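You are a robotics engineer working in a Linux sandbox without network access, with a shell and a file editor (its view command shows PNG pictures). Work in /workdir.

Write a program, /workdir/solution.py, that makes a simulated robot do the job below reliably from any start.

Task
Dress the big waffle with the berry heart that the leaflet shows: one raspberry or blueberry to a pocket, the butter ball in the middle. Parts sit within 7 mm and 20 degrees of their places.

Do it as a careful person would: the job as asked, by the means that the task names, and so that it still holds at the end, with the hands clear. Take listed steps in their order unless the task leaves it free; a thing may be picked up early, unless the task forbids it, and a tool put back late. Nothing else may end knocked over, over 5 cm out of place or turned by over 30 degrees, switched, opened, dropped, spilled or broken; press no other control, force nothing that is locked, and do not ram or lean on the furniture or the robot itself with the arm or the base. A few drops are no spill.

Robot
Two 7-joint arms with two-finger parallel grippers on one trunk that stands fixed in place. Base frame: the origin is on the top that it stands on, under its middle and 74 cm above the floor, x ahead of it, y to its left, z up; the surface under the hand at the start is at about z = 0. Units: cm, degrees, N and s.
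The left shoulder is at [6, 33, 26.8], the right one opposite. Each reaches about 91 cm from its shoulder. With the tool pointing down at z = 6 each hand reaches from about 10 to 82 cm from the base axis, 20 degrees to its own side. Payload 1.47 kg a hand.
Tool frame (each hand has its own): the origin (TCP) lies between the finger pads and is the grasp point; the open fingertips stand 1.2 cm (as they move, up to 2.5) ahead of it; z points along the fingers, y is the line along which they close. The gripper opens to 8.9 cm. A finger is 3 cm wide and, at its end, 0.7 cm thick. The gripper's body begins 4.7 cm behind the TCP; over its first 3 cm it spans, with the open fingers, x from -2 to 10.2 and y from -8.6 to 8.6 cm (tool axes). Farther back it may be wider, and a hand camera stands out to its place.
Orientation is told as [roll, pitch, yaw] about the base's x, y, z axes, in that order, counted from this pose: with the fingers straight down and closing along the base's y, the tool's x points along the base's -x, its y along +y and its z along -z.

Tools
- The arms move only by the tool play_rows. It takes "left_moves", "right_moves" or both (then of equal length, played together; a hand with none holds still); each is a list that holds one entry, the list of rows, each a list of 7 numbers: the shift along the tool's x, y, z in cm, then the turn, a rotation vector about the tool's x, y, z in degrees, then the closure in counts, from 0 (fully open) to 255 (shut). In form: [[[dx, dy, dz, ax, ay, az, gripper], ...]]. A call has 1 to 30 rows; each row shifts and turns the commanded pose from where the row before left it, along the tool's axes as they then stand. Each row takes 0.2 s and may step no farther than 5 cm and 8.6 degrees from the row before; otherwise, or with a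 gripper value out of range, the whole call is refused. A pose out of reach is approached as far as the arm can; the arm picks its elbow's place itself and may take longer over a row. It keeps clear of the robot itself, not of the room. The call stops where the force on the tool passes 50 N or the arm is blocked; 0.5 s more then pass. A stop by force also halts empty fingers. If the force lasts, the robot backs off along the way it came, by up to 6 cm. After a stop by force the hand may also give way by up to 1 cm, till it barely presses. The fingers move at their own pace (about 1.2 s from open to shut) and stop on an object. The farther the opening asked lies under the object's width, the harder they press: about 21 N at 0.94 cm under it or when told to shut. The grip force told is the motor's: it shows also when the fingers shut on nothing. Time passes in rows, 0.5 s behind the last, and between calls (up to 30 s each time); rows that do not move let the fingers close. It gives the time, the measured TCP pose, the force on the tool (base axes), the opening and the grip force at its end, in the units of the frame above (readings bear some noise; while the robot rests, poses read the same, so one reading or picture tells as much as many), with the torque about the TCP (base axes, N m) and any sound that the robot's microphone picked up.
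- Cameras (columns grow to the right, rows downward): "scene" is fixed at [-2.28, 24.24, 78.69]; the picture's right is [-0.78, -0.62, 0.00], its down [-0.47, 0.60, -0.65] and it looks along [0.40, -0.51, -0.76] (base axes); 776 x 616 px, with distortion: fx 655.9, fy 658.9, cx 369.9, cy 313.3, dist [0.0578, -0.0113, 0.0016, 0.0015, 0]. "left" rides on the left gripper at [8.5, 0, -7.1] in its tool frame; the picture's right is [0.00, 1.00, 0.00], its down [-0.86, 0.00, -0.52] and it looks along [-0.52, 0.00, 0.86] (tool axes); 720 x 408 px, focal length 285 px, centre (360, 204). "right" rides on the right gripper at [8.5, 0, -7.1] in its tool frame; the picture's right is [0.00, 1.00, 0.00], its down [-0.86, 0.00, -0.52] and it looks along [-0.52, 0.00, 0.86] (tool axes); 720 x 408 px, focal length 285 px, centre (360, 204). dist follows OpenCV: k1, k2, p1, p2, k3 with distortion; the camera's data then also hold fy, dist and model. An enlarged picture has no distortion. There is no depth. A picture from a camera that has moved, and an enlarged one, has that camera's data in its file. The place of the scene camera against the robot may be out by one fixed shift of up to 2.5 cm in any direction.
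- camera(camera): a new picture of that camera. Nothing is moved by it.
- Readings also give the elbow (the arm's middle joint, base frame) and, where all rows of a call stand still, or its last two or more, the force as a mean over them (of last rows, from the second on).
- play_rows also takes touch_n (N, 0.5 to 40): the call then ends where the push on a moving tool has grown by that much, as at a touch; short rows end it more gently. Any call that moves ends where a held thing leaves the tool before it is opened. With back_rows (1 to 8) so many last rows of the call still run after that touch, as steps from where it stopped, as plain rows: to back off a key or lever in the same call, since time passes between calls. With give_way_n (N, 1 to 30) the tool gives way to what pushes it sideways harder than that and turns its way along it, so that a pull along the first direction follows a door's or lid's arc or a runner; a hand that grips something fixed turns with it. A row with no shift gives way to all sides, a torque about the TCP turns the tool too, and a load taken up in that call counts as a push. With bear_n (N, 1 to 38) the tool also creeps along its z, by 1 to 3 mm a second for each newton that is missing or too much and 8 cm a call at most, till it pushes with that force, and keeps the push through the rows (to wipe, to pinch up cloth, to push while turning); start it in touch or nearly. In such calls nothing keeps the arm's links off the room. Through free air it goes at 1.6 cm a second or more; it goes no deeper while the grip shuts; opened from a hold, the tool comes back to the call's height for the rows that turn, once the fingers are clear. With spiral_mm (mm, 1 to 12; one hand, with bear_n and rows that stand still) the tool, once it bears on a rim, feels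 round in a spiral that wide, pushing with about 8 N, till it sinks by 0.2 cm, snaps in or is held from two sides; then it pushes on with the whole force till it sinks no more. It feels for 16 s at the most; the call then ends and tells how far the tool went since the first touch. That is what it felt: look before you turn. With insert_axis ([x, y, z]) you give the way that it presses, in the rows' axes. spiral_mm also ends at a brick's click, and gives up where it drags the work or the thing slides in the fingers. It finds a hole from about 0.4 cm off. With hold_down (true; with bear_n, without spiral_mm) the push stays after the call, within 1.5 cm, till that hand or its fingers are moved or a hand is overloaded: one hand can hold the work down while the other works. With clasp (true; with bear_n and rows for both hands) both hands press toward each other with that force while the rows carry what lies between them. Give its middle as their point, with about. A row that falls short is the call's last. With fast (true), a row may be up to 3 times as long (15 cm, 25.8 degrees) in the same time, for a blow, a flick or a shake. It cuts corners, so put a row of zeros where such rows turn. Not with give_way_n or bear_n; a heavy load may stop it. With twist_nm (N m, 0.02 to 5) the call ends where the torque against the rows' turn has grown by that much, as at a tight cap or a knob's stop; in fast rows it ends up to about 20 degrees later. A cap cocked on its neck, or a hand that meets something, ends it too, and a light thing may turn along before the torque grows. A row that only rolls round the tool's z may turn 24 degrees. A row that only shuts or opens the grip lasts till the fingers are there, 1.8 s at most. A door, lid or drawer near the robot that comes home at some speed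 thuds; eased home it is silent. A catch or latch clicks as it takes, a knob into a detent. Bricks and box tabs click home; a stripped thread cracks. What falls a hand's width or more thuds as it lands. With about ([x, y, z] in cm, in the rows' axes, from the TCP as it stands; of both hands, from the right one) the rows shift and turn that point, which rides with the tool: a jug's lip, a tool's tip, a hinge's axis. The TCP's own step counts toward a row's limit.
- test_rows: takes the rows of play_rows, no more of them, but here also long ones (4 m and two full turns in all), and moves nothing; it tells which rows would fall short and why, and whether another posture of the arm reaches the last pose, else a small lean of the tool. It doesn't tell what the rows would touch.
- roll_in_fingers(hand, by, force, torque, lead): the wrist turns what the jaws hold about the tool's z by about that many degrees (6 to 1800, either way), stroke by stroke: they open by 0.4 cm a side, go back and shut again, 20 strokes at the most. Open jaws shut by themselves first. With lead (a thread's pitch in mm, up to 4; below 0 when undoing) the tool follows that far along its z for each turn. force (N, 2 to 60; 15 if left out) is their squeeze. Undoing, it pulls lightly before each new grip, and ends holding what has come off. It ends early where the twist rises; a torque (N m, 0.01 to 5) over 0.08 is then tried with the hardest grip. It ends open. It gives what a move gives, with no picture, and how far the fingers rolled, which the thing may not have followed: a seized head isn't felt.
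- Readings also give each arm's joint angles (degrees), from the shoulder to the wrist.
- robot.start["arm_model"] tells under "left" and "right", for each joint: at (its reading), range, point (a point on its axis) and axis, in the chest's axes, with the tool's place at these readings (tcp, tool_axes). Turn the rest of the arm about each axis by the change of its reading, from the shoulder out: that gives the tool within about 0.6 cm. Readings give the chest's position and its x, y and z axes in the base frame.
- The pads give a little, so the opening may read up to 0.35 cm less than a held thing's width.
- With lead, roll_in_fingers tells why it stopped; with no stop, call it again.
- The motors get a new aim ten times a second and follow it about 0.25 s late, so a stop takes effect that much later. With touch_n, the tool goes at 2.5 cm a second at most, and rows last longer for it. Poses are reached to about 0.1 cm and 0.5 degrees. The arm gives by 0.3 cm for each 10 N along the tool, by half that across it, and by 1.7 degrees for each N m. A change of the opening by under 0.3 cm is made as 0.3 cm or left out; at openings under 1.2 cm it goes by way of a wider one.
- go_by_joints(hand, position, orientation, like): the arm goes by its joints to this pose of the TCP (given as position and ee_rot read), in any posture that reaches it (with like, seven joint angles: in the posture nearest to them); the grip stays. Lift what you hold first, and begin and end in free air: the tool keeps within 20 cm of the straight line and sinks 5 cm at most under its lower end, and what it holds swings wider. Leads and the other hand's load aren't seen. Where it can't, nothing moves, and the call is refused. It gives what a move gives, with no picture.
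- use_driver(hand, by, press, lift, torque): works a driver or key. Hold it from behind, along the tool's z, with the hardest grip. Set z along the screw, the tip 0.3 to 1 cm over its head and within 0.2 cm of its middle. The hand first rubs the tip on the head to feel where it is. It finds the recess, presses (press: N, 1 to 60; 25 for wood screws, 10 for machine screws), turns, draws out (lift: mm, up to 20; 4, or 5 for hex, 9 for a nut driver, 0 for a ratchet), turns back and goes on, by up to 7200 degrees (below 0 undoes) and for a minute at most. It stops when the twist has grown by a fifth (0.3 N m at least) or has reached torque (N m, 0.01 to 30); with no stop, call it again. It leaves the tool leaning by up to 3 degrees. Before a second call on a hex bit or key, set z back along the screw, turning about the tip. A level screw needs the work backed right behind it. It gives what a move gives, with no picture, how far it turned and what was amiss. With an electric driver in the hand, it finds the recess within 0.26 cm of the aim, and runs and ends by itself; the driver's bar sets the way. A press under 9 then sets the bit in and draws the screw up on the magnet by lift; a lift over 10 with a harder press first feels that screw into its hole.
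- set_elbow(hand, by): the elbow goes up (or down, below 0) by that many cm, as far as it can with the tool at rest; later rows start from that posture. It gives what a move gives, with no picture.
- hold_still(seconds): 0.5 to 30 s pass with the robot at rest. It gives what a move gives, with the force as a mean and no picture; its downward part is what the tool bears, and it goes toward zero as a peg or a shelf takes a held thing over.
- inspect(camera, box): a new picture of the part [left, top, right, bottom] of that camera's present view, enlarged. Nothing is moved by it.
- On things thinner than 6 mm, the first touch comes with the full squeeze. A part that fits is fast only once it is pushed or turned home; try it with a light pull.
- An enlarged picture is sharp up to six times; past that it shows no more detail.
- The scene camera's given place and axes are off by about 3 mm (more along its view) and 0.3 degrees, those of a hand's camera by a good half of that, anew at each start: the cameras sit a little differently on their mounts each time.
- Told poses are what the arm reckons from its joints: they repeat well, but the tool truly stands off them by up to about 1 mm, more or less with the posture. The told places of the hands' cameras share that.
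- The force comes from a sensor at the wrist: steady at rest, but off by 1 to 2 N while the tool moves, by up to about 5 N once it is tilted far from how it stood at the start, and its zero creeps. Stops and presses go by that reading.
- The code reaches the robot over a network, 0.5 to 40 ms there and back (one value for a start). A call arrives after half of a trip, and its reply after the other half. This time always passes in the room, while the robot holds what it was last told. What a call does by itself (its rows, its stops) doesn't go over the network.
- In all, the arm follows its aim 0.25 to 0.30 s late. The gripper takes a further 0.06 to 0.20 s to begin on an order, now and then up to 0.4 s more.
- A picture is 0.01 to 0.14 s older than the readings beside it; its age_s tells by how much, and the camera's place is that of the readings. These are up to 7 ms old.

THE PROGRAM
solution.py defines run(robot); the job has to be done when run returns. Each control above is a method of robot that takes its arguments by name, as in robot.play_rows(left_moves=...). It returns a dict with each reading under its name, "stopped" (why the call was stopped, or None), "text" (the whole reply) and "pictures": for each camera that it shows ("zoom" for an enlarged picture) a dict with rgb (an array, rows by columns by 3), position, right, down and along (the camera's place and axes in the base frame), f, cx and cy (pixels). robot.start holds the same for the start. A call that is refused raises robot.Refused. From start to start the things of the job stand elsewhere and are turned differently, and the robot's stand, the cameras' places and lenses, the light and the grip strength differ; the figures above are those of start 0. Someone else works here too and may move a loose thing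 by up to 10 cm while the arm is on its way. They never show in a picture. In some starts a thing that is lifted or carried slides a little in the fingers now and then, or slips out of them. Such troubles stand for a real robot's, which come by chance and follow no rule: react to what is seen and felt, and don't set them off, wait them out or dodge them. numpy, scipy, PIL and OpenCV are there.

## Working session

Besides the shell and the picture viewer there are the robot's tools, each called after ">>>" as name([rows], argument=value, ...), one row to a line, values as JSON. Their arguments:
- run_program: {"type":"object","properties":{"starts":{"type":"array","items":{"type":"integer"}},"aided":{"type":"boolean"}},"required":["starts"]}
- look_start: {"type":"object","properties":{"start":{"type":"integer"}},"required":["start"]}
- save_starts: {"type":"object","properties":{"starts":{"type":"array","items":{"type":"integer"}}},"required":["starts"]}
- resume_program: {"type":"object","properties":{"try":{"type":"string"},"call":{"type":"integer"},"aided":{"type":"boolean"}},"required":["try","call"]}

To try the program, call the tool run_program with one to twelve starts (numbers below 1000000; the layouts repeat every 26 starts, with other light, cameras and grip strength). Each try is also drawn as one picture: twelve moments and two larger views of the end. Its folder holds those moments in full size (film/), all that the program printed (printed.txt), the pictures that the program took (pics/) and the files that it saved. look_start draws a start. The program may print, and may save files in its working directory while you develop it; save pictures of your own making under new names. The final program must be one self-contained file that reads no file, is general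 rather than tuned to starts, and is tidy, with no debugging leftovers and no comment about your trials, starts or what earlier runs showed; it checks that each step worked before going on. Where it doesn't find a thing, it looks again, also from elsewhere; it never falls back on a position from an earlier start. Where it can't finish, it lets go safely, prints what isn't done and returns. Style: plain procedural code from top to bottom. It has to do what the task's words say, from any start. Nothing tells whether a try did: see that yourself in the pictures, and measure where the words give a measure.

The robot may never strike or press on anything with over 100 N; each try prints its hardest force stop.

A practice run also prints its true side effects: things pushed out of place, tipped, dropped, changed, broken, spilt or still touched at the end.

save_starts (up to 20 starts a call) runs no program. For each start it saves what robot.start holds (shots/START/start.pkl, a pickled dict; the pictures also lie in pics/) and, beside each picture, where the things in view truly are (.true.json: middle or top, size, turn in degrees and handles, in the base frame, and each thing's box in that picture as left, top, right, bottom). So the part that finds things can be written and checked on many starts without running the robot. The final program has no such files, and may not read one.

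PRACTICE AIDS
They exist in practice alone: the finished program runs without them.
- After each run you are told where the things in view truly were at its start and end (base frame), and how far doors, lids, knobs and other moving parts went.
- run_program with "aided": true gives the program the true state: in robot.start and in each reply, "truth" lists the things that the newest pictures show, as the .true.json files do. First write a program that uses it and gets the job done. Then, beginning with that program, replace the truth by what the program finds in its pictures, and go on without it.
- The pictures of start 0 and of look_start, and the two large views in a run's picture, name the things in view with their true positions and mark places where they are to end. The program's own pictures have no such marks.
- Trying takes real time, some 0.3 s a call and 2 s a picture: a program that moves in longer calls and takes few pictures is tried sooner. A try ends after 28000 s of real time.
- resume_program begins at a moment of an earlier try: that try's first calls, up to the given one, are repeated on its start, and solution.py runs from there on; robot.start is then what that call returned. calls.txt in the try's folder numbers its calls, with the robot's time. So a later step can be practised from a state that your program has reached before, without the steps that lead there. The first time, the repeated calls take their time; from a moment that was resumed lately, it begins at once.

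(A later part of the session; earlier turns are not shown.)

```bash
cd /workdir && for n in 005_start0 006_start0 007_start0 008_start0; do echo "=== $n"; sed -n '/^def run/,$p' runs/$n/solution.py | tail -32 | cut -c1-190; echo ---; cut -c1-130 runs/$n/printed.txt | head -75; done
```

```text
=== 005_start0
def run(robot):
    note(robot.start)
    H='right'
    r=move(robot,'left',[35,25,32],orient(),0)
    r=move(robot,H,[23,-39,20],orient(0,0,0),0); show(H)
    r=move(robot,H,[36,-39,14],orient(0,0,0),0); show(H)
    robot.camera(camera=H)
    r=move(robot,H,[36,-39,18],orient(0,15,0),0); show(H)
    robot.camera(camera=H)
    r=move(robot,H,[25,-24,14],orient(0,0,0),0); show(H)
    for g in [50,100,130,150,170,180,190,200,210,220,230,255,200,190,180,170]:
        grip(robot,H,g); show(H,f'g{g}')
        if g in (150,200,255): robot.camera(camera=H)
    for g in (150,200):
        move(robot,H,[25,-25,4],orient(),g,hold=2); show(H)
        move(robot,H,[25,-25,1.5],orient(),g,step=0.15,touch_n=2); show(H,f'touch{g}')
        move(robot,H,[25,-25,6],orient(),g)
    for p,z in (([30.2,-24.3],0),([41.4,-25.2],0),([50.1,-8.4],0.4)):
        move(robot,H,[*pose(H)[0][:2],10],orient(),150)
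        move(robot,H,[*p,10],orient(),150,hold=1); robot.camera(camera=H)
        move(robot,H,[*p,3.2+z],orient(),150,hold=1); robot.camera(camera=H)
        for g in (180,190,200,210):
            grip(robot,H,g,3); show(H,f'g{g}')
        r=robot.camera(camera=H); print(tr(r,p))
        move(robot,H,[*p,8],orient(),g,hold=1); show(H,'lifted')
        r=robot.camera(camera=H); print(tr(r,p))
        move(robot,H,[*p,3.25+z],orient(),g,hold=1); show(H,'down')
        grip(robot,H,170,3)
        r=robot.camera(camera=H); print(tr(r,p))
    move(robot,H,[*pose(H)[0][:2],15],orient(),150)
---
 4.6 [23.03, -38.98, 19.96] [0.0, -0.1, 0.0] F [-0.2, -0.1, -0.4] open 8.88 gf 0.0 J [-49.8, -71.8, 23.4, 165.8, 22.3, 84.9, 135.7
 6.0 [35.96, -38.97, 14.04] [0.1, 0.3, 0.0] F [-0.1, 0.0, 0.0] open 8.88 gf 0.1 J [-59.4, -36.5, 48.1, 154.9, 32.1, 56.4, 143.0]
 7.0 [35.97, -39.01, 17.97] [0.0, 14.8, -0.1] F [-0.3, 0.2, 0.2] open 8.88 gf 0.0 J [-67.9, -29.0, 53.4, 139.8, 18.3, 74.0, 151.6]
 8.6 [24.97, -24.09, 13.98] [-0.4, 0.0, 0.2] F [0.1, -0.3, -0.4] open 8.88 gf 0.1 J [-24.0, -74.3, 48.7, 168.4, 46.5, 82.0, 164.6]
g50 9.9 [24.99, -24.07, 14.01] [-0.3, 0.1, 0.2] F [-0.1, -0.2, -0.1] open 7.19 gf 0.0 J [-24.1, -74.1, 48.6, 168.3, 46.5, 82.0, 16
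g100 11.1 [24.99, -24.07, 14.01] [-0.3, 0.1, 0.2] F [-0.3, 0.0, 0.0] open 5.41 gf 0.1 J [-24.1, -74.1, 48.6, 168.3, 46.5, 82.0, 16
g130 12.2 [24.99, -24.07, 14.0] [-0.3, 0.1, 0.2] F [-0.1, 0.1, -0.3] open 4.39 gf 0.1 J [-24.1, -74.1, 48.6, 168.3, 46.5, 82.0, 16
g150 13.2 [24.99, -24.07, 14.0] [-0.3, 0.1, 0.2] F [-0.1, -0.2, 0.0] open 3.7 gf 0.1 J [-24.1, -74.1, 48.7, 168.3, 46.5, 82.0, 164
g170 14.1 [24.99, -24.07, 13.99] [-0.3, 0.1, 0.2] F [-0.4, -0.2, 0.0] open 3.0 gf 0.0 J [-24.1, -74.1, 48.7, 168.3, 46.5, 82.0, 16
g180 15.4 [24.99, -24.07, 13.99] [-0.3, 0.1, 0.2] F [-0.3, -0.2, -0.3] open 2.61 gf 0.1 J [-24.1, -74.1, 48.7, 168.3, 46.5, 82.0, 
g190 16.7 [24.99, -24.07, 13.98] [-0.3, 0.1, 0.2] F [0.0, -0.2, -0.4] open 2.28 gf 0.1 J [-24.1, -74.1, 48.7, 168.3, 46.5, 82.0, 1
g200 17.4 [24.98, -24.07, 14.07] [-0.3, 0.1, 0.2] F [0.0, 0.0, 0.0] open 1.88 gf 0.0 J [-24.2, -74.2, 48.5, 168.2, 46.3, 82.1, 164
g210 18.7 [24.97, -24.07, 13.95] [-0.3, 0.1, 0.2] F [0.0, -0.2, -0.1] open 1.55 gf 0.0 J [-24.1, -74.1, 48.7, 168.3, 46.5, 82.0, 1
g220 20.0 [24.98, -24.07, 14.05] [-0.3, 0.1, 0.2] F [0.0, 0.0, -0.1] open 1.16 gf 0.1 J [-24.2, -74.1, 48.5, 168.2, 46.3, 82.1, 16
g230 21.2 [24.98, -24.07, 14.04] [-0.3, 0.1, 0.2] F [-0.2, -0.1, -0.3] open 0.89 gf 0.0 J [-24.2, -74.1, 48.5, 168.2, 46.3, 82.1, 
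g255 22.2 [24.98, -24.07, 14.04] [-0.3, 0.1, 0.2] F [-0.3, 0.0, -0.3] open 0.0 gf 16.7 J [-24.2, -74.1, 48.5, 168.2, 46.3, 82.1, 1
g200 23.6 [24.98, -24.07, 14.03] [-0.3, 0.1, 0.2] F [-0.3, 0.2, -0.2] open 1.88 gf 0.0 J [-24.2, -74.1, 48.5, 168.2, 46.4, 82.1, 1
g190 24.8 [24.98, -24.08, 14.03] [-0.3, 0.1, 0.2] F [-0.1, 0.3, -0.3] open 2.28 gf 0.1 J [-24.1, -74.1, 48.5, 168.2, 46.4, 82.1, 1
g180 26.1 [24.98, -24.08, 14.02] [-0.3, 0.1, 0.2] F [0.0, 0.0, -0.1] open 2.61 gf 0.1 J [-24.1, -74.1, 48.5, 168.2, 46.4, 82.1, 16
g170 27.4 [24.98, -24.08, 14.02] [-0.3, 0.1, 0.2] F [-0.1, -0.1, -0.4] open 3.0 gf 0.0 J [-24.1, -74.1, 48.5, 168.2, 46.4, 82.1, 1
 28.7 [24.98, -24.15, 12.2] [-0.1, -0.2, 0.1] F [-0.4, -0.1, 0.0] open 3.7 gf 0.1 J [-23.0, -73.1, 51.7, 170.5, 49.9, 78.9, 164.4]
touch150 45.0 [24.95, -24.31, 10.64] [-0.1, -0.2, 0.1] F [-0.3, -0.3, 0.1] open 3.7 gf 0.1 J [-9.0, -59.0, 41.8, 174.1, 39.6, 63.3
 47.0 [24.95, -24.31, 10.63] [-0.1, -0.2, 0.1] F [-0.5, 0.0, 0.1] open 1.88 gf 0.1 J [-9.0, -59.0, 41.8, 174.1, 39.6, 63.3, 175.3]
touch200 61.0 [24.95, -24.31, 10.63] [-0.1, -0.2, 0.1] F [-0.4, -0.2, 0.1] open 1.88 gf 0.1 J [-9.0, -59.0, 41.8, 174.1, 39.6, 63.
g180 67.3 [30.17, -24.24, 3.25] [0.0, -0.1, -0.3] F [-0.1, -0.1, -0.2] open 2.61 gf 0.1 J [-24.3, -21.4, 55.3, 169.7, 38.9, 28.4, 
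g190 68.4 [30.17, -24.24, 3.25] [0.0, -0.1, -0.3] F [-0.3, -0.1, -0.1] open 2.28 gf 0.0 J [-24.3, -21.3, 55.3, 169.7, 38.9, 28.3, 
g200 69.5 [30.17, -24.24, 3.24] [0.0, -0.1, -0.3] F [-0.3, -0.2, 0.0] open 1.88 gf 0.0 J [-24.3, -21.3, 55.3, 169.7, 38.9, 28.3, 1
g210 70.7 [30.17, -24.24, 3.24] [0.0, -0.1, -0.3] F [-0.4, -0.2, -0.1] open 1.75 gf 2.7 J [-24.4, -21.3, 55.3, 169.7, 38.9, 28.3, 
('raspberry', [30.2, -24.2, 1.0], 11.0, 0, [1.9, 1.8, 2.0])
lifted 71.8 [30.24, -24.34, 8.01] [-0.1, -0.1, 0.0] F [-0.3, 0.1, -0.5] open 1.75 gf 2.3 J [-24.2, -39.2, 52.6, 167.5, 42.7, 47.5,
('raspberry', [30.2, -24.3, 5.8], 12.0, 0, [1.9, 1.8, 2.0])
down 73.3 [30.18, -24.27, 3.23] [-0.1, 0.0, 0.1] F [0.2, 0.1, 0.0] open 1.75 gf 2.1 J [-26.0, -22.0, 57.3, 169.5, 40.5, 28.9, 172.
('raspberry', [30.2, -24.3, 1.0], 11.0, 0, [1.9, 1.8, 2.0])
g180 79.8 [41.42, -25.18, 3.2] [-0.1, -0.1, 0.0] F [-0.4, -0.2, 0.1] open 2.61 gf 0.0 J [-84.7, -24.7, 103.0, 148.2, 45.5, 34.6, 1
g190 81.0 [41.42, -25.18, 3.2] [-0.1, -0.1, 0.0] F [-0.7, 0.1, -0.2] open 2.31 gf 0.1 J [-84.8, -24.7, 103.0, 148.2, 45.5, 34.6, 1
g200 82.1 [41.42, -25.18, 3.19] [-0.1, -0.1, 0.0] F [-0.5, -0.3, -0.1] open 1.91 gf 0.0 J [-84.8, -24.7, 103.0, 148.2, 45.5, 34.6,
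g210 83.7 [41.42, -25.18, 3.19] [-0.1, -0.1, 0.0] F [-0.4, -0.2, -0.1] open 1.68 gf 0.5 J [-84.8, -24.7, 103.1, 148.2, 45.5, 34.6,
('blueberry', [41.4, -25.2, 0.8], 12.0, 0, [1.7, 1.6, 1.5])
lifted 84.9 [41.37, -25.16, 8.0] [-0.1, -0.1, 0.0] F [-0.2, -0.3, -0.2] open 1.55 gf 0.0 J [-67.8, -28.9, 82.8, 147.5, 42.6, 45.0,
('blueberry', [41.4, -25.2, 5.6], 12.0, 0, [1.7, 1.6, 1.5])
down 86.1 [41.32, -25.18, 3.2] [0.2, 0.2, 0.0] F [-0.5, -0.3, -0.4] open 1.55 gf 0.4 J [-84.3, -25.9, 102.4, 148.0, 47.3, 35.9, 15
('blueberry', [41.3, -25.2, 0.8], 12.0, 0, [1.7, 1.6, 1.5])
g180 93.1 [50.06, -8.42, 3.59] [0.0, 0.1, 0.0] F [-0.3, -0.3, -0.1] open 2.57 gf 0.1 J [-90.6, -50.9, 112.8, 116.1, 58.8, 56.9, 17
g190 94.2 [50.06, -8.42, 3.59] [0.0, 0.1, 0.0] F [-0.4, -0.1, 0.2] open 2.28 gf 0.0 J [-90.6, -50.9, 112.8, 116.1, 58.8, 56.9, 171
g200 95.4 [50.06, -8.42, 3.58] [0.0, 0.1, 0.0] F [-0.4, -0.2, -0.2] open 1.88 gf 0.0 J [-90.6, -50.9, 112.9, 116.1, 58.8, 56.9, 17
g210 96.5 [50.08, -8.43, 3.69] [0.1, 0.1, 0.0] F [-0.3, -0.3, 0.1] open 1.82 gf 3.5 J [-90.5, -50.9, 112.7, 116.1, 58.7, 57.0, 171
('butter ball', [50.1, -8.4, 1.3], 136.0, 0, [1.9, 1.8, 1.8])
lifted 97.5 [50.09, -8.39, 7.96] [0.1, 0.1, 0.1] F [-0.4, -0.3, 0.0] open 1.82 gf 3.9 J [-87.6, -47.1, 107.7, 115.7, 53.5, 60.4, 1
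('butter ball', [50.1, -8.4, 5.6], 136.0, 0, [1.9, 1.8, 1.8])
down 98.5 [50.16, -8.39, 3.65] [0.0, 0.1, 0.0] F [0.0, -0.3, 0.9] open 1.82 gf 3.5 J [-90.9, -50.8, 113.1, 115.9, 58.5, 56.8, 171.
('butter ball', [50.2, -8.4, 1.3], 137.0, 0, [1.9, 1.8, 1.8])
=== 006_start0
def run(robot):
    note(robot.start)
    H='right'
    r=move(robot,'left',[35,25,32],orient(),0)
    r=move(robot,H,[35,-15,20],orient(0,0,0),170); show(H)
    print(r['text'])
    r,t=test(robot,H,[([25,-25,12],orient()),([25,-25,3],orient())]); print({k:v for k,v in r.items()},t)
    for p in ([11.4,-0.7],[7,5],[2,-12],[4,-16],[10,19],[15,-31],[19,-30],[11,-25]):
        for yaw in (0,60,120,180,-60,-120):
            r,t=test(robot,H,[([*p,12],orient(0,0,yaw)),([*p,3],orient(0,0,yaw))]); print(p,yaw,r['text'],round(t,2))
    r=move(robot,H,[30,-5,25],orient(0,50,0),0); show(H)
    robot.camera(camera=H)
    r=move(robot,'left',[35,20,30],orient(0,55,30),0); show('left')
    robot.camera(camera='left')
    robot.camera(camera='scene')
---
 5.2 [35.0, -14.96, 19.98] [0.0, 0.2, -0.1] F [-0.1, -0.2, -0.2] open 2.97 gf 0.0 J [-43.5, -56.5, 60.6, 140.4, 47.4, 80.7, 170.9]
clock: 5.2
left_position: [35.05, 24.96, 32.05]
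left_ee_rot: [0.0, 0.0, 0.0]
left_force: [0.1, 0.0, 0.0]
left_wrist_torque: [-0.01, 0.01, 0.0]
left_opening: 8.88
left_grip_force: 0.1
left_joint angles: [32.0, -35.9, -12.0, 132.8, -7.1, 82.5, -156.8]
left_elbow: [-4.5, 40.82, 53.49]
right_position: [35.0, -14.96, 19.98]
right_ee_rot: [0.0, 0.2, -0.1]
right_force: [-0.1, -0.2, -0.2]
right_wrist_torque: [0.04, -0.02, 0.01]
right_opening: 2.97
right_grip_force: 0.0
right_joint angles: [-43.5, -56.5, 60.6, 140.4, 47.4, 80.7, 170.9]
right_elbow: [-7.51, -13.78, 45.1]
right joints allow a turn about the tool's z of: [10.0, -360.0]
chest position: [0.01, -0.02, 26.79]
chest axes: [[1.0, 0.0, 0.0], [0.0, 1.0, 0.0], [0.0, 0.0, 1.0]]
{'stopped': None, 'text': "right hand would fall short: row 1, 2 (row 1: the arm would meet the robot's body; short by 0.5 cm and 
[11.4, -0.7] 0 right hand would fall short: row 1, 2 (row 1: the arm would meet the robot's body; short by 19.6 cm and 0.0 degrees
[11.4, -0.7] 60 every row is in reach 0.07
[11.4, -0.7] 120 every row is in reach 0.09
[11.4, -0.7] 180 right hand would fall short: row 1, 2 (row 1: the arm would meet the robot's body; short by 26.9 cm and 169.0 deg
[11.4, -0.7] -60 right hand would fall short: row 1, 2 (row 1: the arm would meet the robot's body; short by 23.8 cm and 50.0 degr
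[11.4, -0.7] -120 right hand would fall short: row 1, 2 (row 1: the arm would meet the robot's body; short by 26.0 cm and 109.0 de
[7, 5] 0 right hand would fall short: row 1, 2 (row 1: the arm would meet the robot's body; short by 26.8 cm and 0.0 degrees; anot
[7, 5] 60 right hand would fall short: row 2 (row 2: the arm would meet the robot's body; short by 6.2 cm and 0.0 degrees; no clea
[7, 5] 120 right hand would fall short: row 2 (row 2: the arm would meet the robot's body; short by 5.8 cm and 0.0 degrees; no cle
[7, 5] 180 right hand would fall short: row 1, 2 (row 1: the arm would meet the robot's body; short by 33.1 cm and 169.0 degrees; 
[7, 5] -60 right hand would fall short: row 1, 2 (row 1: the arm would meet the robot's body; short by 30.2 cm and 51.0 degrees; n
[7, 5] -120 right hand would fall short: row 1, 2 (row 1: the arm would meet the robot's body; short by 31.9 cm and 109.0 degrees;
[2, -12] 0 right hand would fall short: row 1, 2 (row 1: joint 2, 7 at its end (1 is at the shoulder); short by 14.4 cm and 0.0 de
[2, -12] 60 right hand would fall short: row 2 (row 2: the arm would meet the robot's body; short by 9.0 cm and 0.0 degrees; anoth
[2, -12] 120 right hand would fall short: row 2 (row 2: the arm would meet the robot's body; short by 9.0 cm and 1.0 degrees; anot
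[2, -12] 180 right hand would fall short: row 1, 2 (row 1: the arm would meet the robot's body; short by 31.7 cm and 167.0 degrees
[2, -12] -60 right hand would fall short: row 1, 2 (row 1: the arm would meet the robot's body; short by 28.5 cm and 50.0 degrees;
[2, -12] -120 right hand would fall short: row 1, 2 (row 1: the arm would meet the robot's body; short by 29.9 cm and 106.0 degree
[4, -16] 0 right hand would fall short: row 1, 2 (row 1: joint 2, 7 at its end (1 is at the shoulder); short by 11.6 cm and 0.0 de
[4, -16] 60 right hand would fall short: row 1, 2 (row 1: the arm would meet the robot's body; short by 17.0 cm and 32.0 degrees; 
[4, -16] 120 right hand would fall short: row 1, 2 (row 1: the arm would meet the robot's body; short by 8.0 cm and 30.0 degrees; 
[4, -16] 180 right hand would fall short: row 1, 2 (row 1: the arm would meet the robot's body; short by 29.7 cm and 167.0 degrees
[4, -16] -60 right hand would fall short: row 1, 2 (row 1: the arm would meet the robot's body; short by 26.2 cm and 49.0 degrees;
[4, -16] -120 right hand would fall short: row 1, 2 (row 1: the arm would meet the robot's body; short by 28.0 cm and 105.0 degree
[10, 19] 0 right hand would fall short: row 1, 2 (row 1: the arm would meet the robot's body; short by 34.9 cm and 0.0 degrees; an
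[10, 19] 60 right hand would fall short: row 1, 2 (row 1: the arm would meet the robot's body; short by 8.2 cm and 12.0 degrees; a
[10, 19] 120 every row is in reach 0.14
[10, 19] 180 right hand would fall short: row 1, 2 (row 1: the arm would meet the robot's body; short by 40.5 cm and 170.0 degrees
[10, 19] -60 right hand would fall short: row 1, 2 (row 1: the arm would meet the robot's body; short by 37.1 cm and 52.0 degrees;
[10, 19] -120 right hand would fall short: row 1, 2 (row 1: the arm would meet the robot's body; short by 39.5 cm and 111.0 degree
[15, -31] 0 right hand would fall short: row 1, 2 (row 1: the arm would meet the robot's body; short by 14.3 cm and 0.0 degrees; n
[15, -31] 60 right hand would fall short: row 1, 2 (row 1: the arm would meet the robot's body; short by 7.6 cm and 17.0 degrees; 
[15, -31] 120 right hand would fall short: row 1, 2 (row 1: the arm would meet the robot's body; short by 5.0 cm and 22.0 degrees;
[15, -31] 180 right hand would fall short: row 1, 2 (row 1: the arm would meet the robot's body; short by 24.8 cm and 166.0 degree
[15, -31] -60 right hand would fall short: row 1, 2 (row 1: the arm would meet the robot's body; short by 16.6 cm and 37.0 degrees
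[15, -31] -120 right hand would fall short: row 1, 2 (row 1: the arm would meet the robot's body; short by 23.3 cm and 104.0 degre
[19, -30] 0 right hand would fall short: row 1, 2 (row 1: the arm would meet the robot's body; short by 4.7 cm and 0.0 degrees; no
[19, -30] 60 right hand would fall short: row 1, 2 (row 1: the arm would meet the robot's body; short by 4.0 cm and 11.0 degrees; 
[19, -30] 120 right hand would fall short: row 1, 2 (row 1: the arm would meet the robot's body; short by 2.1 cm and 11.0 degrees;
[19, -30] 180 right hand would fall short: row 1, 2 (row 1: the arm would meet the robot's body; short by 21.6 cm and 167.0 degree
[19, -30] -60 right hand would fall short: row 1, 2 (row 1: the arm would meet the robot's body; short by 12.3 cm and 32.0 degrees
[19, -30] -120 right hand would fall short: row 1, 2 (row 1: the arm would meet the robot's body; short by 20.5 cm and 105.0 degre
[11, -25] 0 right hand would fall short: row 1, 2 (row 1: the arm would meet the robot's body; short by 13.9 cm and 0.0 degrees; n
[11, -25] 60 right hand would fall short: row 1, 2 (row 1: the arm would meet the robot's body; short by 11.4 cm and 25.0 degrees;
[11, -25] 120 right hand would fall short: row 1, 2 (row 1: the arm would meet the robot's body; short by 5.7 cm and 25.0 degrees;
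[11, -25] 180 right hand would fall short: row 1, 2 (row 1: the arm would meet the robot's body; short by 25.2 cm and 167.0 degree
[11, -25] -60 right hand would fall short: row 1, 2 (row 1: the arm would meet the robot's body; short by 20.0 cm and 44.0 degrees
[11, -25] -120 right hand would fall short: row 1, 2 (row 1: the arm would meet the robot's body; short by 23.7 cm and 105.0 degre
 7.7 [29.98, -5.09, 25.04] [0.1, 49.6, 0.3] F [-0.4, -0.1, -0.1] open 8.88 gf 0.1 J [-85.3, -57.7, 85.5, 97.8, 52.3, 139.0, 173.2]
 10.7 [34.94, 20.05, 29.95] [-0.4, 54.9, 29.7] F [-0.5, 0.1, 0.4] open 8.88 gf 0.1 J [27.7, 3.1, -26.8, 110.4, 28.9, 114.9, -149.2
=== 007_start0
    note(robot.start)
    H='right'
    r=move(robot,'left',[30,35,32],orient(0,0,30),0)
    r=move(robot,H,[38,-25,25],orient(0,0,0),170); show(H)
    r=goj(robot,[35,-20.5,12],orient(0,0,0),lambda q:q[5]<0); print(r['text'])
    for g in (170,203):
        move(robot,H,[34,-22.5,3.2],orient(),g,hold=2); show(H)
        move(robot,H,[34,-22.5,1.5],orient(),g,step=0.06,touch_n=2); show(H,f'touch{g}')
        move(robot,H,[34,-22.5,6],orient(),g)
    move(robot,H,[34,-22.5,11],orient(),170)
    C=np.array([35.65,-40.68])
    jobs=[([50.1,-8.4,1.3],(0,0),209,0.25),([41.4,-25.2,0.75],(0,1),215,0.25),([47.8,-25.8,0.75],(0,-1),215,0.25),([40.3,-12.3,1.15],(1,1),215,0.4),([30.1,-15.8,1.15],(-1,0),215,0.1),
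      ([30.2,-24.3,1.0],(1,0),210,0.25),([37.4,-25.5,1.0],(0,2),210,0.25),([36.4,-7.5,1.4],(1,2),210,0.5),([30.7,-9.3,1.4],(-2,0),210,0.1)]
    for p,(i,j),g,under in jobs:
        print('----',p,i,j)
        goj(robot,[p[0],p[1],10],orient(),(lambda q:q[5]<0) if p[0]<45 else (lambda q:q[5]>0))
        z=p[2]-under+2.45
        move(robot,H,[p[0],p[1],z],orient(),170,hold=1); show(H,'down')
        grip(robot,H,g); show(H,'grip')
        move(robot,H,[p[0],p[1],10],orient(),g); show(H,'up')
        t=C+2.7*np.array([i,j])
        goj(robot,[*t,10],orient(),lambda q:q[5]<0)
        r=robot.camera(camera=H); print(tr(r,t))
        move(robot,H,[*t,6.3],orient(),g,hold=1); 
        move(robot,H,[*t,5.75],orient(),g,hold=1); show(H,'down')
        r=robot.camera(camera=H); print(tr(r,t))
        grip(robot,H,g-16); show(H,'open')
        move(robot,H,[*t,10],orient(),g-16)
        r=robot.camera(camera=H); print(tr(r,t))
        grip(robot,H,170)
    goj(robot,[*(C+[-8,10]),18],orient())
    robot.inspect(camera='scene',box=[350,200,510,320]); 
---
 5.2 [38.02, -25.04, 25.07] [0.0, 0.2, -0.1] F [-0.4, 0.0, -0.2] open 2.97 gf 0.0 J [-48.8, -47.1, 48.3, 137.4, 33.7, 80.2, 162.2]
goj [-38.  19.  72. 128. 155. -49.  50.] dt 3.6 8.8 [35.05, -20.58, 12.01] [0.0, -0.1, -0.2] F [0.0, -0.2, -0.1] open 2.97 gf 0.1 
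clock: 8.8
left_position: [29.93, 34.99, 32.03]
left_ee_rot: [0.1, -0.1, 29.9]
left_force: [0.3, 0.1, 0.0]
left_wrist_torque: [-0.01, 0.05, 0.0]
left_opening: 8.88
left_grip_force: 0.1
left_joint angles: [23.0, -50.9, -16.9, 139.7, -13.2, 89.9, -137.9]
left_elbow: [-11.4, 42.09, 49.21]
right_position: [35.05, -20.58, 12.01]
right_ee_rot: [0.0, -0.1, -0.2]
right_force: [0.0, -0.2, -0.1]
right_wrist_torque: [0.04, 0.01, 0.01]
right_opening: 2.97
right_grip_force: 0.1
right_joint angles: [-38.9, 20.1, 73.6, 128.0, 154.1, -49.1, 51.6]
right_elbow: [18.11, -36.29, 53.79]
chest position: [0.01, -0.02, 26.79]
chest axes: [[1.0, 0.0, 0.0], [0.0, 1.0, 0.0], [0.0, 0.0, 1.0]]
 10.3 [33.92, -22.48, 3.19] [-0.1, 0.1, 0.2] F [0.0, 0.1, -0.1] open 2.97 gf 0.0 J [-26.2, 25.9, 58.5, 136.2, 140.9, -36.4, 62.6]
STOP stopped in row 14 (right hand): the force on the tool changed by as much as was asked; the commanded pose now lies on the row
touch170 13.7 [33.97, -22.48, 2.5] [-0.1, 0.1, 0.2] F [0.0, -0.2, 0.2] open 2.97 gf 0.0 J [-24.7, 26.6, 57.0, 136.4, 139.5, -35.4,
 16.4 [34.01, -22.49, 3.16] [-0.1, 0.3, 0.3] F [-0.3, 0.0, -0.3] open 1.75 gf 0.0 J [-26.1, 26.1, 58.2, 135.9, 141.2, -36.4, 62.0]
STOP stopped in row 14 (right hand): the force on the tool changed by as much as was asked; the commanded pose now lies on the row
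touch203 19.6 [34.06, -22.49, 2.54] [-0.1, -0.4, 0.2] F [0.1, 0.1, -0.1] open 1.75 gf 0.1 J [-24.4, 26.0, 56.6, 136.7, 139.7, -34.
---- [50.1, -8.4, 1.3] 0 0
goj [ -15.   23.   46.  118.  -22.   48. -135.] dt 4.7 26.3 [50.09, -8.46, 10.0] [0.1, -0.1, 0.1] F [-0.4, -0.1, -0.3] open 2.97 g
down 27.5 [50.13, -8.33, 3.46] [0.1, 0.0, 0.0] F [-0.2, 0.0, 0.0] open 2.97 gf 0.1 J [-8.4, 30.4, 38.7, 119.2, -29.4, 40.0, -130.4
grip 28.6 [50.11, -8.37, 3.46] [0.0, 0.1, 0.0] F [-0.5, -0.2, 0.0] open 1.82 gf 3.7 J [-8.4, 30.5, 38.7, 119.0, -29.4, 40.3, -130.
up 29.5 [50.06, -8.41, 10.05] [0.0, 0.1, 0.0] F [0.2, 0.0, -0.1] open 1.82 gf 3.6 J [-13.2, 22.4, 45.0, 118.1, -21.3, 47.7, -135.7
Traceback (most recent call last):
  File "solution.py", line 106, in run
    goj(robot,[*t,10],orient(),lambda q:q[5]<0)
    ~~~^^^^^^^^^^^^^^^^^^^^^^^^^^^^^^^^^^^^^^^^
  File "solution.py", line 80, in goj
    r=note(robot.go_by_joints(hand='right',position=[float(a) for a in p],orientation=rpy(R),like=[float(a) for a in qs[0]]))
           ~~~~~~~~~~~~~~~~~~^^^^^^^^^^^^^^^^^^^^^^^^^^^^^^^^^^^^^^^^^^^^^^^^^^^^^^^^^^^^^^^^^^^^^^^^^^^^^^^^^^^^^^^^^^^^^^^
Refused: it found no way there; nothing moved
=== 008_start0
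def run(robot):
    note(robot.start)
    H='right'
    r=move(robot,'left',[30,35,32],orient(0,0,30),0)
    r=move(robot,H,[38,-25,25],orient(0,0,0),170); show(H)
    r=goj(robot,[35,-20.5,12],orient(0,0,0),lambda q:q[5]<0)
    C=np.array([35.65,-40.68])
    jobs=[([50.1,-8.4,1.3],(0,0),209,0.25),([41.4,-25.2,0.75],(0,1),215,0.25),([47.8,-25.8,0.75],(0,-1),215,0.25),([40.3,-12.3,1.15],(1,1),215,0.4),([30.1,-15.8,1.15],(-1,0),215,0.1),
      ([30.2,-24.3,1.0],(1,0),210,0.25),([37.4,-25.5,1.0],(0,2),210,0.25),([36.4,-7.5,1.4],(1,2),210,0.5),([30.7,-9.3,1.4],(-2,0),210,0.1)]
    for p,(i,j),g,under in jobs:
        print('----',p,i,j)
        move(robot,H,[p[0],p[1],10],orient(),170,hold=1); show(H,'over')
        z=p[2]-under+2.48
        move(robot,H,[p[0],p[1],z],orient(),170,hold=1); show(H,'down')
        grip(robot,H,g); show(H,'grip')
        move(robot,H,[p[0],p[1],10],orient(),g)
        t=C+2.7*np.array([i,j])
        move(robot,H,[*t,10],orient(),g,hold=1); show(H,'over')
        r=robot.camera(camera=H); print(tr(r,t))
        move(robot,H,[*t,6.3],orient(),g,hold=1); 
        move(robot,H,[*t,5.78],orient(),g,hold=1); show(H,'down')
        r=robot.camera(camera=H); print(tr(r,t))
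        grip(robot,H,g-16); show(H,'open')
        move(robot,H,[*t,10],orient(),g-16)
        r=robot.camera(camera=H); print(tr(r,t))
        grip(robot,H,170)
    move(robot,H,[*(C+[4,0]),14],orient(),0)
    robot.camera(camera=H)
    move(robot,H,[42,-15,20],orient(),0)
    robot.inspect(camera='scene',box=[350,200,510,320]); 
---
 5.7 [38.02, -25.07, 25.03] [0.1, 0.3, 0.0] F [-0.2, 0.0, -0.3] open 2.97 gf 0.0 J [-49.1, -47.1, 48.4, 137.4, 33.8, 80.4, 161.9]
goj [-38.  19.  72. 128. 155. -49.  50.] dt 3.6 9.3 [35.04, -20.56, 12.02] [0.2, -0.1, 0.2] F [-0.1, -0.1, -0.2] open 2.97 gf 0.1 
---- [50.1, -8.4, 1.3] 0 0
over 11.1 [50.12, -8.48, 9.95] [-0.2, 0.1, 0.1] F [-0.3, 0.0, -0.1] open 2.97 gf 0.0 J [1.7, 54.7, 53.5, 77.0, 135.7, -70.1, 58.1]
down 12.2 [50.12, -8.34, 3.46] [-0.2, 0.1, -0.4] F [0.1, 0.2, -0.4] open 2.97 gf 0.2 J [3.2, 59.4, 49.8, 79.1, 132.7, -63.5, 60.7]
grip 13.3 [50.13, -8.35, 3.58] [-0.2, 0.1, -0.4] F [-0.3, 0.5, 1.4] open 1.82 gf 3.3 J [3.2, 59.3, 49.8, 79.1, 132.7, -63.6, 60.7]
over 17.4 [35.58, -40.63, 9.78] [0.1, -0.2, 0.2] F [0.0, 0.1, -0.2] open 1.82 gf 3.3 J [-76.8, 21.9, 74.4, 132.0, 150.0, -45.8, 18
('butter ball', [35.5, -40.6, 7.5], 136.0, 0, [6.6, 8.4])
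down 19.3 [35.62, -40.74, 5.79] [-0.2, -0.1, -0.4] F [-0.2, 0.1, -0.3] open 1.82 gf 3.5 J [-67.5, 25.2, 65.3, 134.1, 143.2, -40.7,
('butter ball', [35.6, -40.7, 3.5], 136.0, 1, [2.6, 4.4])
open 20.3 [35.62, -40.74, 5.79] [-0.2, -0.1, -0.4] F [-0.3, 0.2, -0.2] open 2.15 gf 0.1 J [-67.5, 25.2, 65.3, 134.1, 143.2, -40.7,
('butter ball', [35.6, -40.8, 3.4], 138.0, 6, [2.4, 4.3])
---- [41.4, -25.2, 0.75] 0 1
over 23.5 [41.41, -25.26, 9.96] [0.1, 0.1, 0.1] F [-0.4, -0.1, 0.1] open 2.97 gf 0.1 J [-35.9, 30.0, 62.5, 119.1, 145.8, -51.5, 46
down 24.7 [41.4, -25.23, 3.03] [0.1, -0.2, 0.0] F [-0.3, -0.2, 0.0] open 2.97 gf 0.2 J [-27.3, 35.3, 52.9, 122.4, 137.2, -42.8, 53
grip 25.6 [41.4, -25.23, 3.03] [0.1, -0.2, 0.0] F [-0.3, -0.2, 0.0] open 1.58 gf 3.9 J [-27.3, 35.3, 52.9, 122.4, 137.2, -42.8, 53
over 28.1 [35.61, -37.89, 9.93] [0.1, 0.2, -0.4] F [-0.3, 0.3, 0.1] open 1.58 gf 4.1 J [-72.3, 20.2, 74.1, 132.4, 152.4, -45.5, 21
('blueberry', [35.6, -37.9, 7.7], 12.0, 0, [6.9, 8.4])
down 30.2 [35.65, -37.97, 5.85] [-0.1, 0.2, 0.2] F [-0.2, 0.1, 0.0] open 1.58 gf 3.7 J [-62.6, 24.1, 64.9, 134.8, 144.9, -40.2, 28
('blueberry', [35.7, -38.0, 3.6], 12.0, 0, [2.8, 4.3])
open 31.1 [35.65, -37.97, 5.86] [-0.1, 0.2, 0.2] F [-0.1, 0.0, 0.4] open 1.91 gf 0.0 J [-62.6, 24.1, 65.0, 134.8, 144.9, -40.2, 28
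('blueberry', [35.7, -38.1, 3.2], 10.0, 4, [2.4, 4.0])
---- [47.8, -25.8, 0.75] 0 -1
over 34.7 [47.79, -25.77, 10.08] [0.0, -0.3, -0.1] F [-0.6, -0.2, 0.0] open 2.9 gf 0.0 J [-29.1, 39.6, 57.1, 104.0, 140.8, -58.3, 
down 36.7 [47.76, -25.76, 3.07] [0.0, -0.1, 0.4] F [-0.3, 0.0, -0.2] open 2.9 gf 0.0 J [-24.5, 45.1, 50.6, 106.5, 135.0, -50.8, 48
grip 37.8 [47.76, -25.77, 3.07] [0.0, -0.1, 0.4] F [-0.3, -0.1, -0.2] open 1.58 gf 2.7 J [-24.5, 45.1, 50.6, 106.5, 135.0, -50.8, 
over 41.3 [35.54, -43.3, 10.07] [0.0, 0.0, -0.1] F [-0.1, -0.2, 0.0] open 1.58 gf 3.0 J [-79.2, 22.4, 72.2, 130.1, 150.2, -46.8, 1
('blueberry', [35.6, -43.3, 7.8], 51.0, 0, [7.0, 8.5])
down 43.2 [35.61, -43.37, 5.87] [0.1, 0.0, -0.2] F [-0.3, -0.1, 1.1] open 1.58 gf 2.6 J [-70.7, 26.3, 63.7, 132.2, 143.3, -41.6, 1
('blueberry', [35.6, -43.4, 3.5], 51.0, 0, [2.8, 4.3])
open 44.5 [35.61, -43.35, 5.82] [0.1, 0.1, 0.1] F [-0.1, -0.9, 10.7] open 1.95 gf 0.0 J [-70.7, 26.5, 63.7, 132.2, 143.3, -41.6, 1
('blueberry', [35.6, -43.4, 3.1], 49.0, 0, [2.4, 3.9])
---- [40.3, -12.3, 1.15] 1 1
over 48.7 [40.3, -12.29, 9.99] [0.0, 0.0, 0.1] F [-0.5, -0.3, -0.1] open 2.97 gf 0.1 J [-9.9, 35.1, 56.8, 109.7, 144.0, -55.1, 64.
down 49.8 [40.3, -12.32, 3.2] [0.0, 0.1, 0.1] F [-0.1, 0.0, -0.1] open 2.97 gf 0.0 J [-5.1, 41.3, 51.1, 112.4, 136.4, -48.0, 70.3]
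grip 51.0 [40.3, -12.33, 3.21] [0.0, 0.1, 0.1] F [-0.3, -0.2, 0.1] open 1.58 gf 3.5 J [-5.1, 41.2, 51.1, 112.4, 136.4, -48.0, 70.3
over 53.9 [38.43, -37.97, 10.02] [-0.2, 0.0, 0.2] F [-0.3, 0.3, 0.1] open 1.58 gf 3.2 J [-64.2, 24.5, 68.5, 127.0, 148.4, -48.1, 2
('blueberry', [38.4, -38.0, 8.0], -43.0, 0, [7.2, 8.7])
down 55.8 [38.37, -38.0, 5.84] [0.0, 0.2, -0.3] F [-0.4, 0.0, 0.1] open 1.58 gf 3.6 J [-57.2, 28.3, 61.2, 129.1, 142.5, -43.1, 30.
('blueberry', [38.4, -38.0, 3.8], -44.0, 0, [3.0, 4.5])
open 56.7 [38.37, -38.0, 5.84] [0.0, 0.2, -0.3] F [-0.5, 0.0, 0.2] open 1.95 gf 0.1 J [-57.2, 28.4, 61.2, 129.1, 142.5, -43.1, 30.
('blueberry', [38.4, -38.0, 3.2], -40.0, 0, [2.4, 3.9])
---- [30.1, -15.8, 1.15] -1 0
over 60.6 [30.13, -15.8, 10.09] [0.1, 0.2, -0.2] F [-0.4, 0.1, 0.0] open 2.97 gf 0.1 J [-26.2, 16.4, 70.7, 132.7, 157.8, -44.0, 60
down 61.7 [30.08, -15.76, 3.51] [0.0, -0.1, 0.2] F [-0.4, 0.2, 0.1] open 2.97 gf 0.0 J [-10.3, 23.8, 56.7, 136.3, 144.4, -35.4, 74
grip 62.9 [30.09, -15.77, 3.53] [0.0, -0.1, 0.2] F [-0.1, -0.1, -0.1] open 1.58 gf 3.6 J [-10.3, 23.7, 56.7, 136.4, 144.4, -35.4, 
over 65.8 [32.88, -40.69, 9.91] [0.1, 0.5, -0.3] F [-0.2, -0.3, -0.5] open 1.55 gf 3.5 J [-89.5, 26.5, 88.6, 138.0, 143.4, -48.2, 
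('blueberry', [32.9, -40.7, 7.5], 28.0, 1, [6.7, 8.3])
down 67.7 [32.86, -40.72, 5.81] [0.0, -0.2, 0.2] F [0.0, -0.2, -0.1] open 1.55 gf 3.4 J [-80.0, 27.0, 78.0, 140.9, 137.6, -41.2, 3
('blueberry', [32.9, -40.7, 3.4], 28.0, 0, [2.7, 4.2])
open 68.6 [32.85, -40.72, 5.81] [0.0, -0.2, 0.3] F [-0.3, 0.1, -0.1] open 1.91 gf 0.0 J [-80.0, 27.0, 78.0, 140.9, 137.6, -41.2, 3
('blueberry', [32.9, -40.7, 3.2], 30.0, 2, [2.4, 3.9])
---- [30.2, -24.3, 1.0] 1 0
over 72.2 [30.23, -24.29, 10.02] [-0.2, 0.2, 0.1] F [-0.4, -0.2, -0.1] open 2.9 gf 0.1 J [-63.7, 15.9, 93.7, 141.0, 156.2, -42.9, 
down 73.4 [30.13, -24.32, 3.19] [0.1, 0.0, 0.1] F [-0.3, 0.4, -0.4] open 2.9 gf 0.1 J [-36.2, 20.2, 67.1, 145.2, 143.4, -32.0, 61.
grip 74.5 [30.13, -24.32, 3.19] [0.1, 0.0, 0.1] F [-0.3, 0.3, -0.1] open 1.72 gf 3.6 J [-36.2, 20.1, 67.1, 145.2, 143.4, -32.0, 61
over 77.2 [38.26, -40.72, 9.98] [0.0, 0.3, -0.3] F [-0.2, 0.0, -0.1] open 1.72 gf 2.9 J [-73.2, 32.7, 76.9, 127.3, 138.7, -52.9, 2
('raspberry', [38.3, -40.7, 7.8], 11.0, 0, [6.8, 8.8])
down 79.1 [38.39, -40.75, 5.7] [-0.1, 0.2, 0.1] F [-0.8, -0.1, 0.6] open 1.72 gf 2.8 J [-66.6, 35.1, 69.0, 129.3, 133.1, -47.6, 34
('raspberry', [38.4, -40.8, 3.5], 11.0, 0, [2.5, 4.5])
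open 80.1 [38.39, -40.75, 5.71] [-0.1, 0.2, 0.1] F [-0.3, -0.3, 0.2] open 2.08 gf 0.1 J [-66.6, 35.1, 69.1, 129.3, 133.1, -47.6, 3
('raspberry', [38.4, -40.8, 3.4], 10.0, 0, [2.4, 4.4])
---- [37.4, -25.5, 1.0] 0 2
over 83.5 [37.5, -25.5, 10.02] [0.1, -0.2, -0.3] F [-0.2, -0.2, -0.1] open 2.97 gf 0.0 J [-46.7, 27.1, 74.4, 128.7, 144.5, -49.1, 
down 84.7 [37.36, -25.5, 3.17] [-0.1, -0.1, 0.1] F [-0.2, -0.5, -0.3] open 2.97 gf 0.0 J [-34.9, 32.6, 62.2, 132.4, 133.2, -41.2, 
grip 85.8 [37.36, -25.52, 3.3] [-0.1, -0.1, 0.1] F [-0.2, -0.2, 0.0] open 1.75 gf 2.6 J [-35.1, 32.6, 62.4, 132.3, 133.4, -41.3, 6
over 88.3 [35.65, -35.24, 10.01] [0.1, 0.3, -0.2] F [-0.2, 0.4, 0.0] open 1.75 gf 3.4 J [-72.4, 26.8, 82.9, 134.2, 143.8, -48.7, 3
('raspberry', [35.7, -35.2, 7.7], 162.0, 1, [6.7, 8.7])
down 90.2 [35.66, -35.33, 5.82] [0.1, -0.1, 0.0] F [-0.4, 0.0, 0.0] open 1.75 gf 3.0 J [-63.7, 28.4, 73.1, 136.9, 137.7, -42.5, 41
('raspberry', [35.7, -35.4, 3.5], 162.0, 0, [2.5, 4.5])
open 91.2 [35.67, -35.33, 5.82] [0.1, -0.1, 0.0] F [-0.4, -0.1, 0.0] open 2.11 gf 0.0 J [-63.7, 28.4, 73.1, 136.9, 137.7, -42.5, 4
('raspberry', [35.7, -35.4, 3.4], 162.0, 0, [2.4, 4.4])
---- [36.4, -7.5, 1.4] 1 2
over 95.0 [36.38, -7.52, 10.03] [0.1, 0.1, -0.1] F [-0.4, -0.4, -0.4] open 2.9 gf 0.1 J [-4.4, 36.8, 61.6, 111.3, 140.8, -56.2, 76
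down 96.2 [36.48, -7.52, 3.4] [0.2, 0.1, 0.0] F [-0.2, -0.2, -0.1] open 2.9 gf 0.0 J [0.6, 42.5, 55.2, 113.9, 133.3, -49.2, 82.1]
```

```bash
cd /workdir && for f in gripexp.py grip1.py grip2.py; do echo "== $f"; cut -c1-200 $f | head -42; done; grep -l "def run" runs/0[1-3]*/solution.py | while read f; do d=$(dirname $f); echo -n "$(basename $d):$(tail -30 $f | md5sum | cut -c1-3):$(cat $d/printed.txt $d/log.txt 2>/dev/null| wc -l) "; done
```

```text
== gripexp.py

def run(robot):
    state.update(reply=robot.start, closure=AJAR)
    out=open('log.txt','w')
    def P(*a): print(*a,file=out,flush=True)
    T={tuple(t['centre']):t for t in robot.start['truth']}
    park_left_arm(robot); turn_wrist_outward(robot)
    move(robot,[HUB])
    T.update({tuple(t['centre']):t for t in robot.camera(camera='scene')['truth']})
    tray=[t for t in robot.start['truth'] if t['name']=='fruit dish']
    T=[t for t in T.values() if t['name'] in KINDS]
    rng=np.random.default_rng(int(abs(T[0]['yaw'])))
    n={k:int(rng.integers(6)) for k in KINDS}
    for t in T:
        c=np.array(t['centre']); k=t['name']
        if not 17<polar(c)[0]<50 or c[0]>47 or c[0]<10 or k not in COND: continue
        if min(np.linalg.norm(c-u['centre']) for u in T if u is not t)<3.8: continue
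        g,bite,mode=COND[k][n[k]%len(COND[k])]
        set_jaws(robot,AJAR)
        Y=90
        pose=(c-[0,0,bite],Y,0)
        move(robot,[raised(present_pose()),raised(pose)])
        now=[u for u in robot.camera(camera='right')['truth'] if u['name']==k and np.linalg.norm(c-u['centre'])<0.3]
        if not now or creep(robot,pose)>0.3: continue
        n[k]+=1
        L=[]
        for i in range(16):
            yaw=Y+(i%8-4)*4
            d=axes(yaw,0)@[rng.uniform(-.3,.3),(-1)**i*rng.uniform(0,.2),0]
            state['closure']=AJAR
            move(robot,[(c-[0,0,bite]+d,yaw,0)],step=1)
            if mode=='rest':
                r=set_jaws(robot,g); a=r['right_opening'],r['right_grip_force']
                r=call(robot,'play_rows',right_moves=[[[0]*6+[g]]*6])
            elif mode=='lift':
                r=set_jaws(robot,g); a=r['right_opening'],r['right_grip_force']
                r=call(robot,'play_rows',right_moves=[[[0,0,-.3,0,0,0,g]]+[[0]*6+[g]]*5+[[0,0,.27,0,0,0,g]]])
            elif mode=='quick':
                r=call(robot,'play_rows',right_moves=[[[0,0,-.015,0,0,0,g]]*2+[[0,0,-.05,0,0,0,g]]*4]); a=r['right_opening'],r['right_grip_force']
                r=call(robot,'play_rows',right_moves=[[[0]*6+[g]]*6+[[0,0,.1,0,0,0,g]]])
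            L.append('%.2f/%.1f'%a+('/%.1f'%r['right_grip_force'] if abs(r['right_opening']-a[0])<.1 else '/%.1f@%.2f'%(r['right_grip_force'],r['right_opening']))+('S' if r['stopped'] else ''))
            set_jaws(robot,AJAR)
== grip1.py

def run(robot):
    state.update(reply=robot.start, closure=AJAR)
    out=open('log.txt','w')
    def P(*a): print(*a,file=out,flush=True)
    T={tuple(t['centre']):t for t in robot.start['truth']}
    park_left_arm(robot); turn_wrist_outward(robot)
    move(robot,[HUB])
    pics=pictures_from(robot,LOOKOUTS[:3]); state['mount']=np.zeros(6); state['white']=table_white(pics)
    views=[make_view(p) for p in pics]
    w=find_waffle(views)
    world={'waffle':w,'tray':find_tray(views),'leaflet':w+[19.3,13,-w[2]],'clutter':np.zeros((0,3)),
           'parts':[{'kind':t['name'],'at':np.array(t['centre']),'axis':UP,'yaw':t['yaw']} for t in T.values() if t['name'] in KINDS]}
    n={k:int(abs(w[0]*1000))%7 for k in KINDS}
    for part in world['parts']:
        k=part['kind']
        if k not in COND or not 15<polar(part['at'])[0]<53: continue
        seq,bite=COND[k][n[k]%len(COND[k])]
        for yaw,lean,off in [c for c in grasp_choices(world,part) if c[1]==0][:4]:
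            off=np.array([off[0],0,-bite]); pose=holding_pose(part['at'],yaw,lean,off); route=find_route(robot,world,hover_for(pose),[pose])
            if route: break
        else: continue
        state['closure']=AJAR; move(robot,route)
        now=[u for u in robot.camera(camera='right')['truth'] if u['name']==k and np.linalg.norm(part['at']-u['centre'])<0.3]
        if not now or creep(robot,pose)>0.3:
            move(robot,[hover_for(pose)]); continue
        n[k]+=1; L=[]
        def note(r): L.append('%.2f/%.1f'%(r['right_opening'],r['right_grip_force'])+('S' if r['stopped'] else ''))
        for g in seq: note(set_jaws(robot,g))
        L.append('|')
        note(call(robot,'play_rows',right_moves=[[[0,0,-.3,0,0,0,g]]*2+[[0]*6+[g]]*5]))
        note(call(robot,'play_rows',right_moves=[[[0]*6+[g]]*25+[[0,0,.25,0,0,0,g]]*2]))
        set_jaws(robot,AJAR); move(robot,[hover_for(pose)])
        P(k[:4],seq,bite,off[0],'tray' if part['at'][2]>1.1 else 'tabl',' '.join(L))
    move(robot,[raised(present_pose())])
== grip2.py

def run(robot):
    import time
    state.update(reply=robot.start, closure=AJAR)
    out=open('log.txt','w')
    def P(*a): print(*a,file=out,flush=True)
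    T={tuple(t['centre']):t for t in robot.start['truth']}
    park_left_arm(robot); turn_wrist_outward(robot)
    move(robot,[HUB])
    pics=pictures_from(robot,LOOKOUTS[:3]); state['mount']=np.zeros(6); state['white']=table_white(pics)
    views=[make_view(p) for p in pics]
    w=find_waffle(views)
    world={'waffle':w,'tray':find_tray(views),'leaflet':w+[19.3,13,-w[2]],'clutter':np.zeros((0,3)),
           'parts':[{'kind':t['name'],'at':np.array(t['centre']),'axis':UP,'yaw':t['yaw']} for t in T.values() if t['name'] in KINDS]}
    n={k:int(abs(w[0]*1000))%7 for k in KINDS}
    def R(r): return '%.2f/%.1f'%(r['right_opening'],r['right_grip_force'])+('S' if r['stopped'] else '')
    def play(rows,**o):
        t=state['reply']['clock']; r=call(robot,'play_rows',right_moves=[rows],**o); state['closure']=rows[-1][6]; return '%s(%.1f)'%(R(r),r['clock']-t)
    S=lambda c:[0]*6+[c]
    def M(c,i=0,d=0.1): return [0,0,-d*(-1)**i,0,0,0,c]
    rng=np.random.default_rng(1)
    for part in world['parts']:
        k=part['kind']
        if k not in COND or not 15<polar(part['at'])[0]<53: continue
        cond=COND[k][n[k]%len(COND[k])]
        for yaw,lean,off in [c for c in grasp_choices(world,part) if c[1]==0][:4]:
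            pose=holding_pose(part['at'],yaw,lean,off); route=find_route(robot,world,hover_for(pose),[pose])
            if route: break
        else: continue
        state['closure']=AJAR; move(robot,route)
        now=[u for u in robot.camera(camera='right')['truth'] if u['name']==k and np.linalg.norm(part['at']-u['centre'])<0.3]
        if not now or creep(robot,pose)>0.3:
            move(robot,[hover_for(pose)]); continue
        n[k]+=1; L=[]
        for i in range(REPEAT):
            if i: move(robot,[(pose[0]+axes(yaw,0)@[rng.uniform(-.15,.15),(-1)**i*rng.uniform(0,.12),0],yaw+(i%2)*14-7*(i%3),0)],step=1)
            got=eval(cond,dict(keep=globals().get("keep"),play=play,S=S,M=M,time=time,robot=robot,move=move,pose=pose,creep=creep,backed_off=backed_off))
            last=play([S(state['closure'])]*6)
            L.append(' '.join(g for g in got if g)+'>'+last[:-5])
            gone=state['reply']['right_grip_force']<.4
            set_jaws(robot,AJAR)
            if gone: break
010_start0:72a:95 011_start11:4d3:89 012_start11:bf6:35 013_start0:d0a:60 014_start37:086:2 014_start43:086:2 015_start27:822:0 015_start32:822:0 015_start34:822:0 015_start36:822:0 015_start40:822:0 015_start44:822:0 015_start46:822:0 015_start51:822:0 016_start0:271:118 017_start0:dd6:4 018_start115:5fd:48 018_start120:5fd:87 019_start120:e83:34 020_start0:370:13 021_start120:1c3:0 022_start120:4f2:0 023_start0:69e:9 023_start115:69e:8 023_start120:69e:8 023_start2:69e:11 024_start2:303:9 025_start2:303:1 026_start2:b3f:49 027_start120:230:19 027_start2:230:22 027_start3:230:19 028_start115:c0a:6 028_start120:c0a:6 028_start2:c0a:8 029_start115:fa3:5 030_start104:3d4:15 030_start115:3d4:13 030_start120:3d4:11 030_start2:3d4:15 031_start115:059:13 031_start2:059:13 033_start1:a21:29 034_start115:57f:42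 035_start115:43a:13 036_start115:43a:8 037_start0:de2:15 037_start115:de2:13 037_start120:de2:11 037_start2:de2:15 038_start11:c35:24 039_start115:620:28 039_start120:620:154 039_start27:620:145 039_start34:620:148 039_start40:620:145 039_start43:620:165 
```

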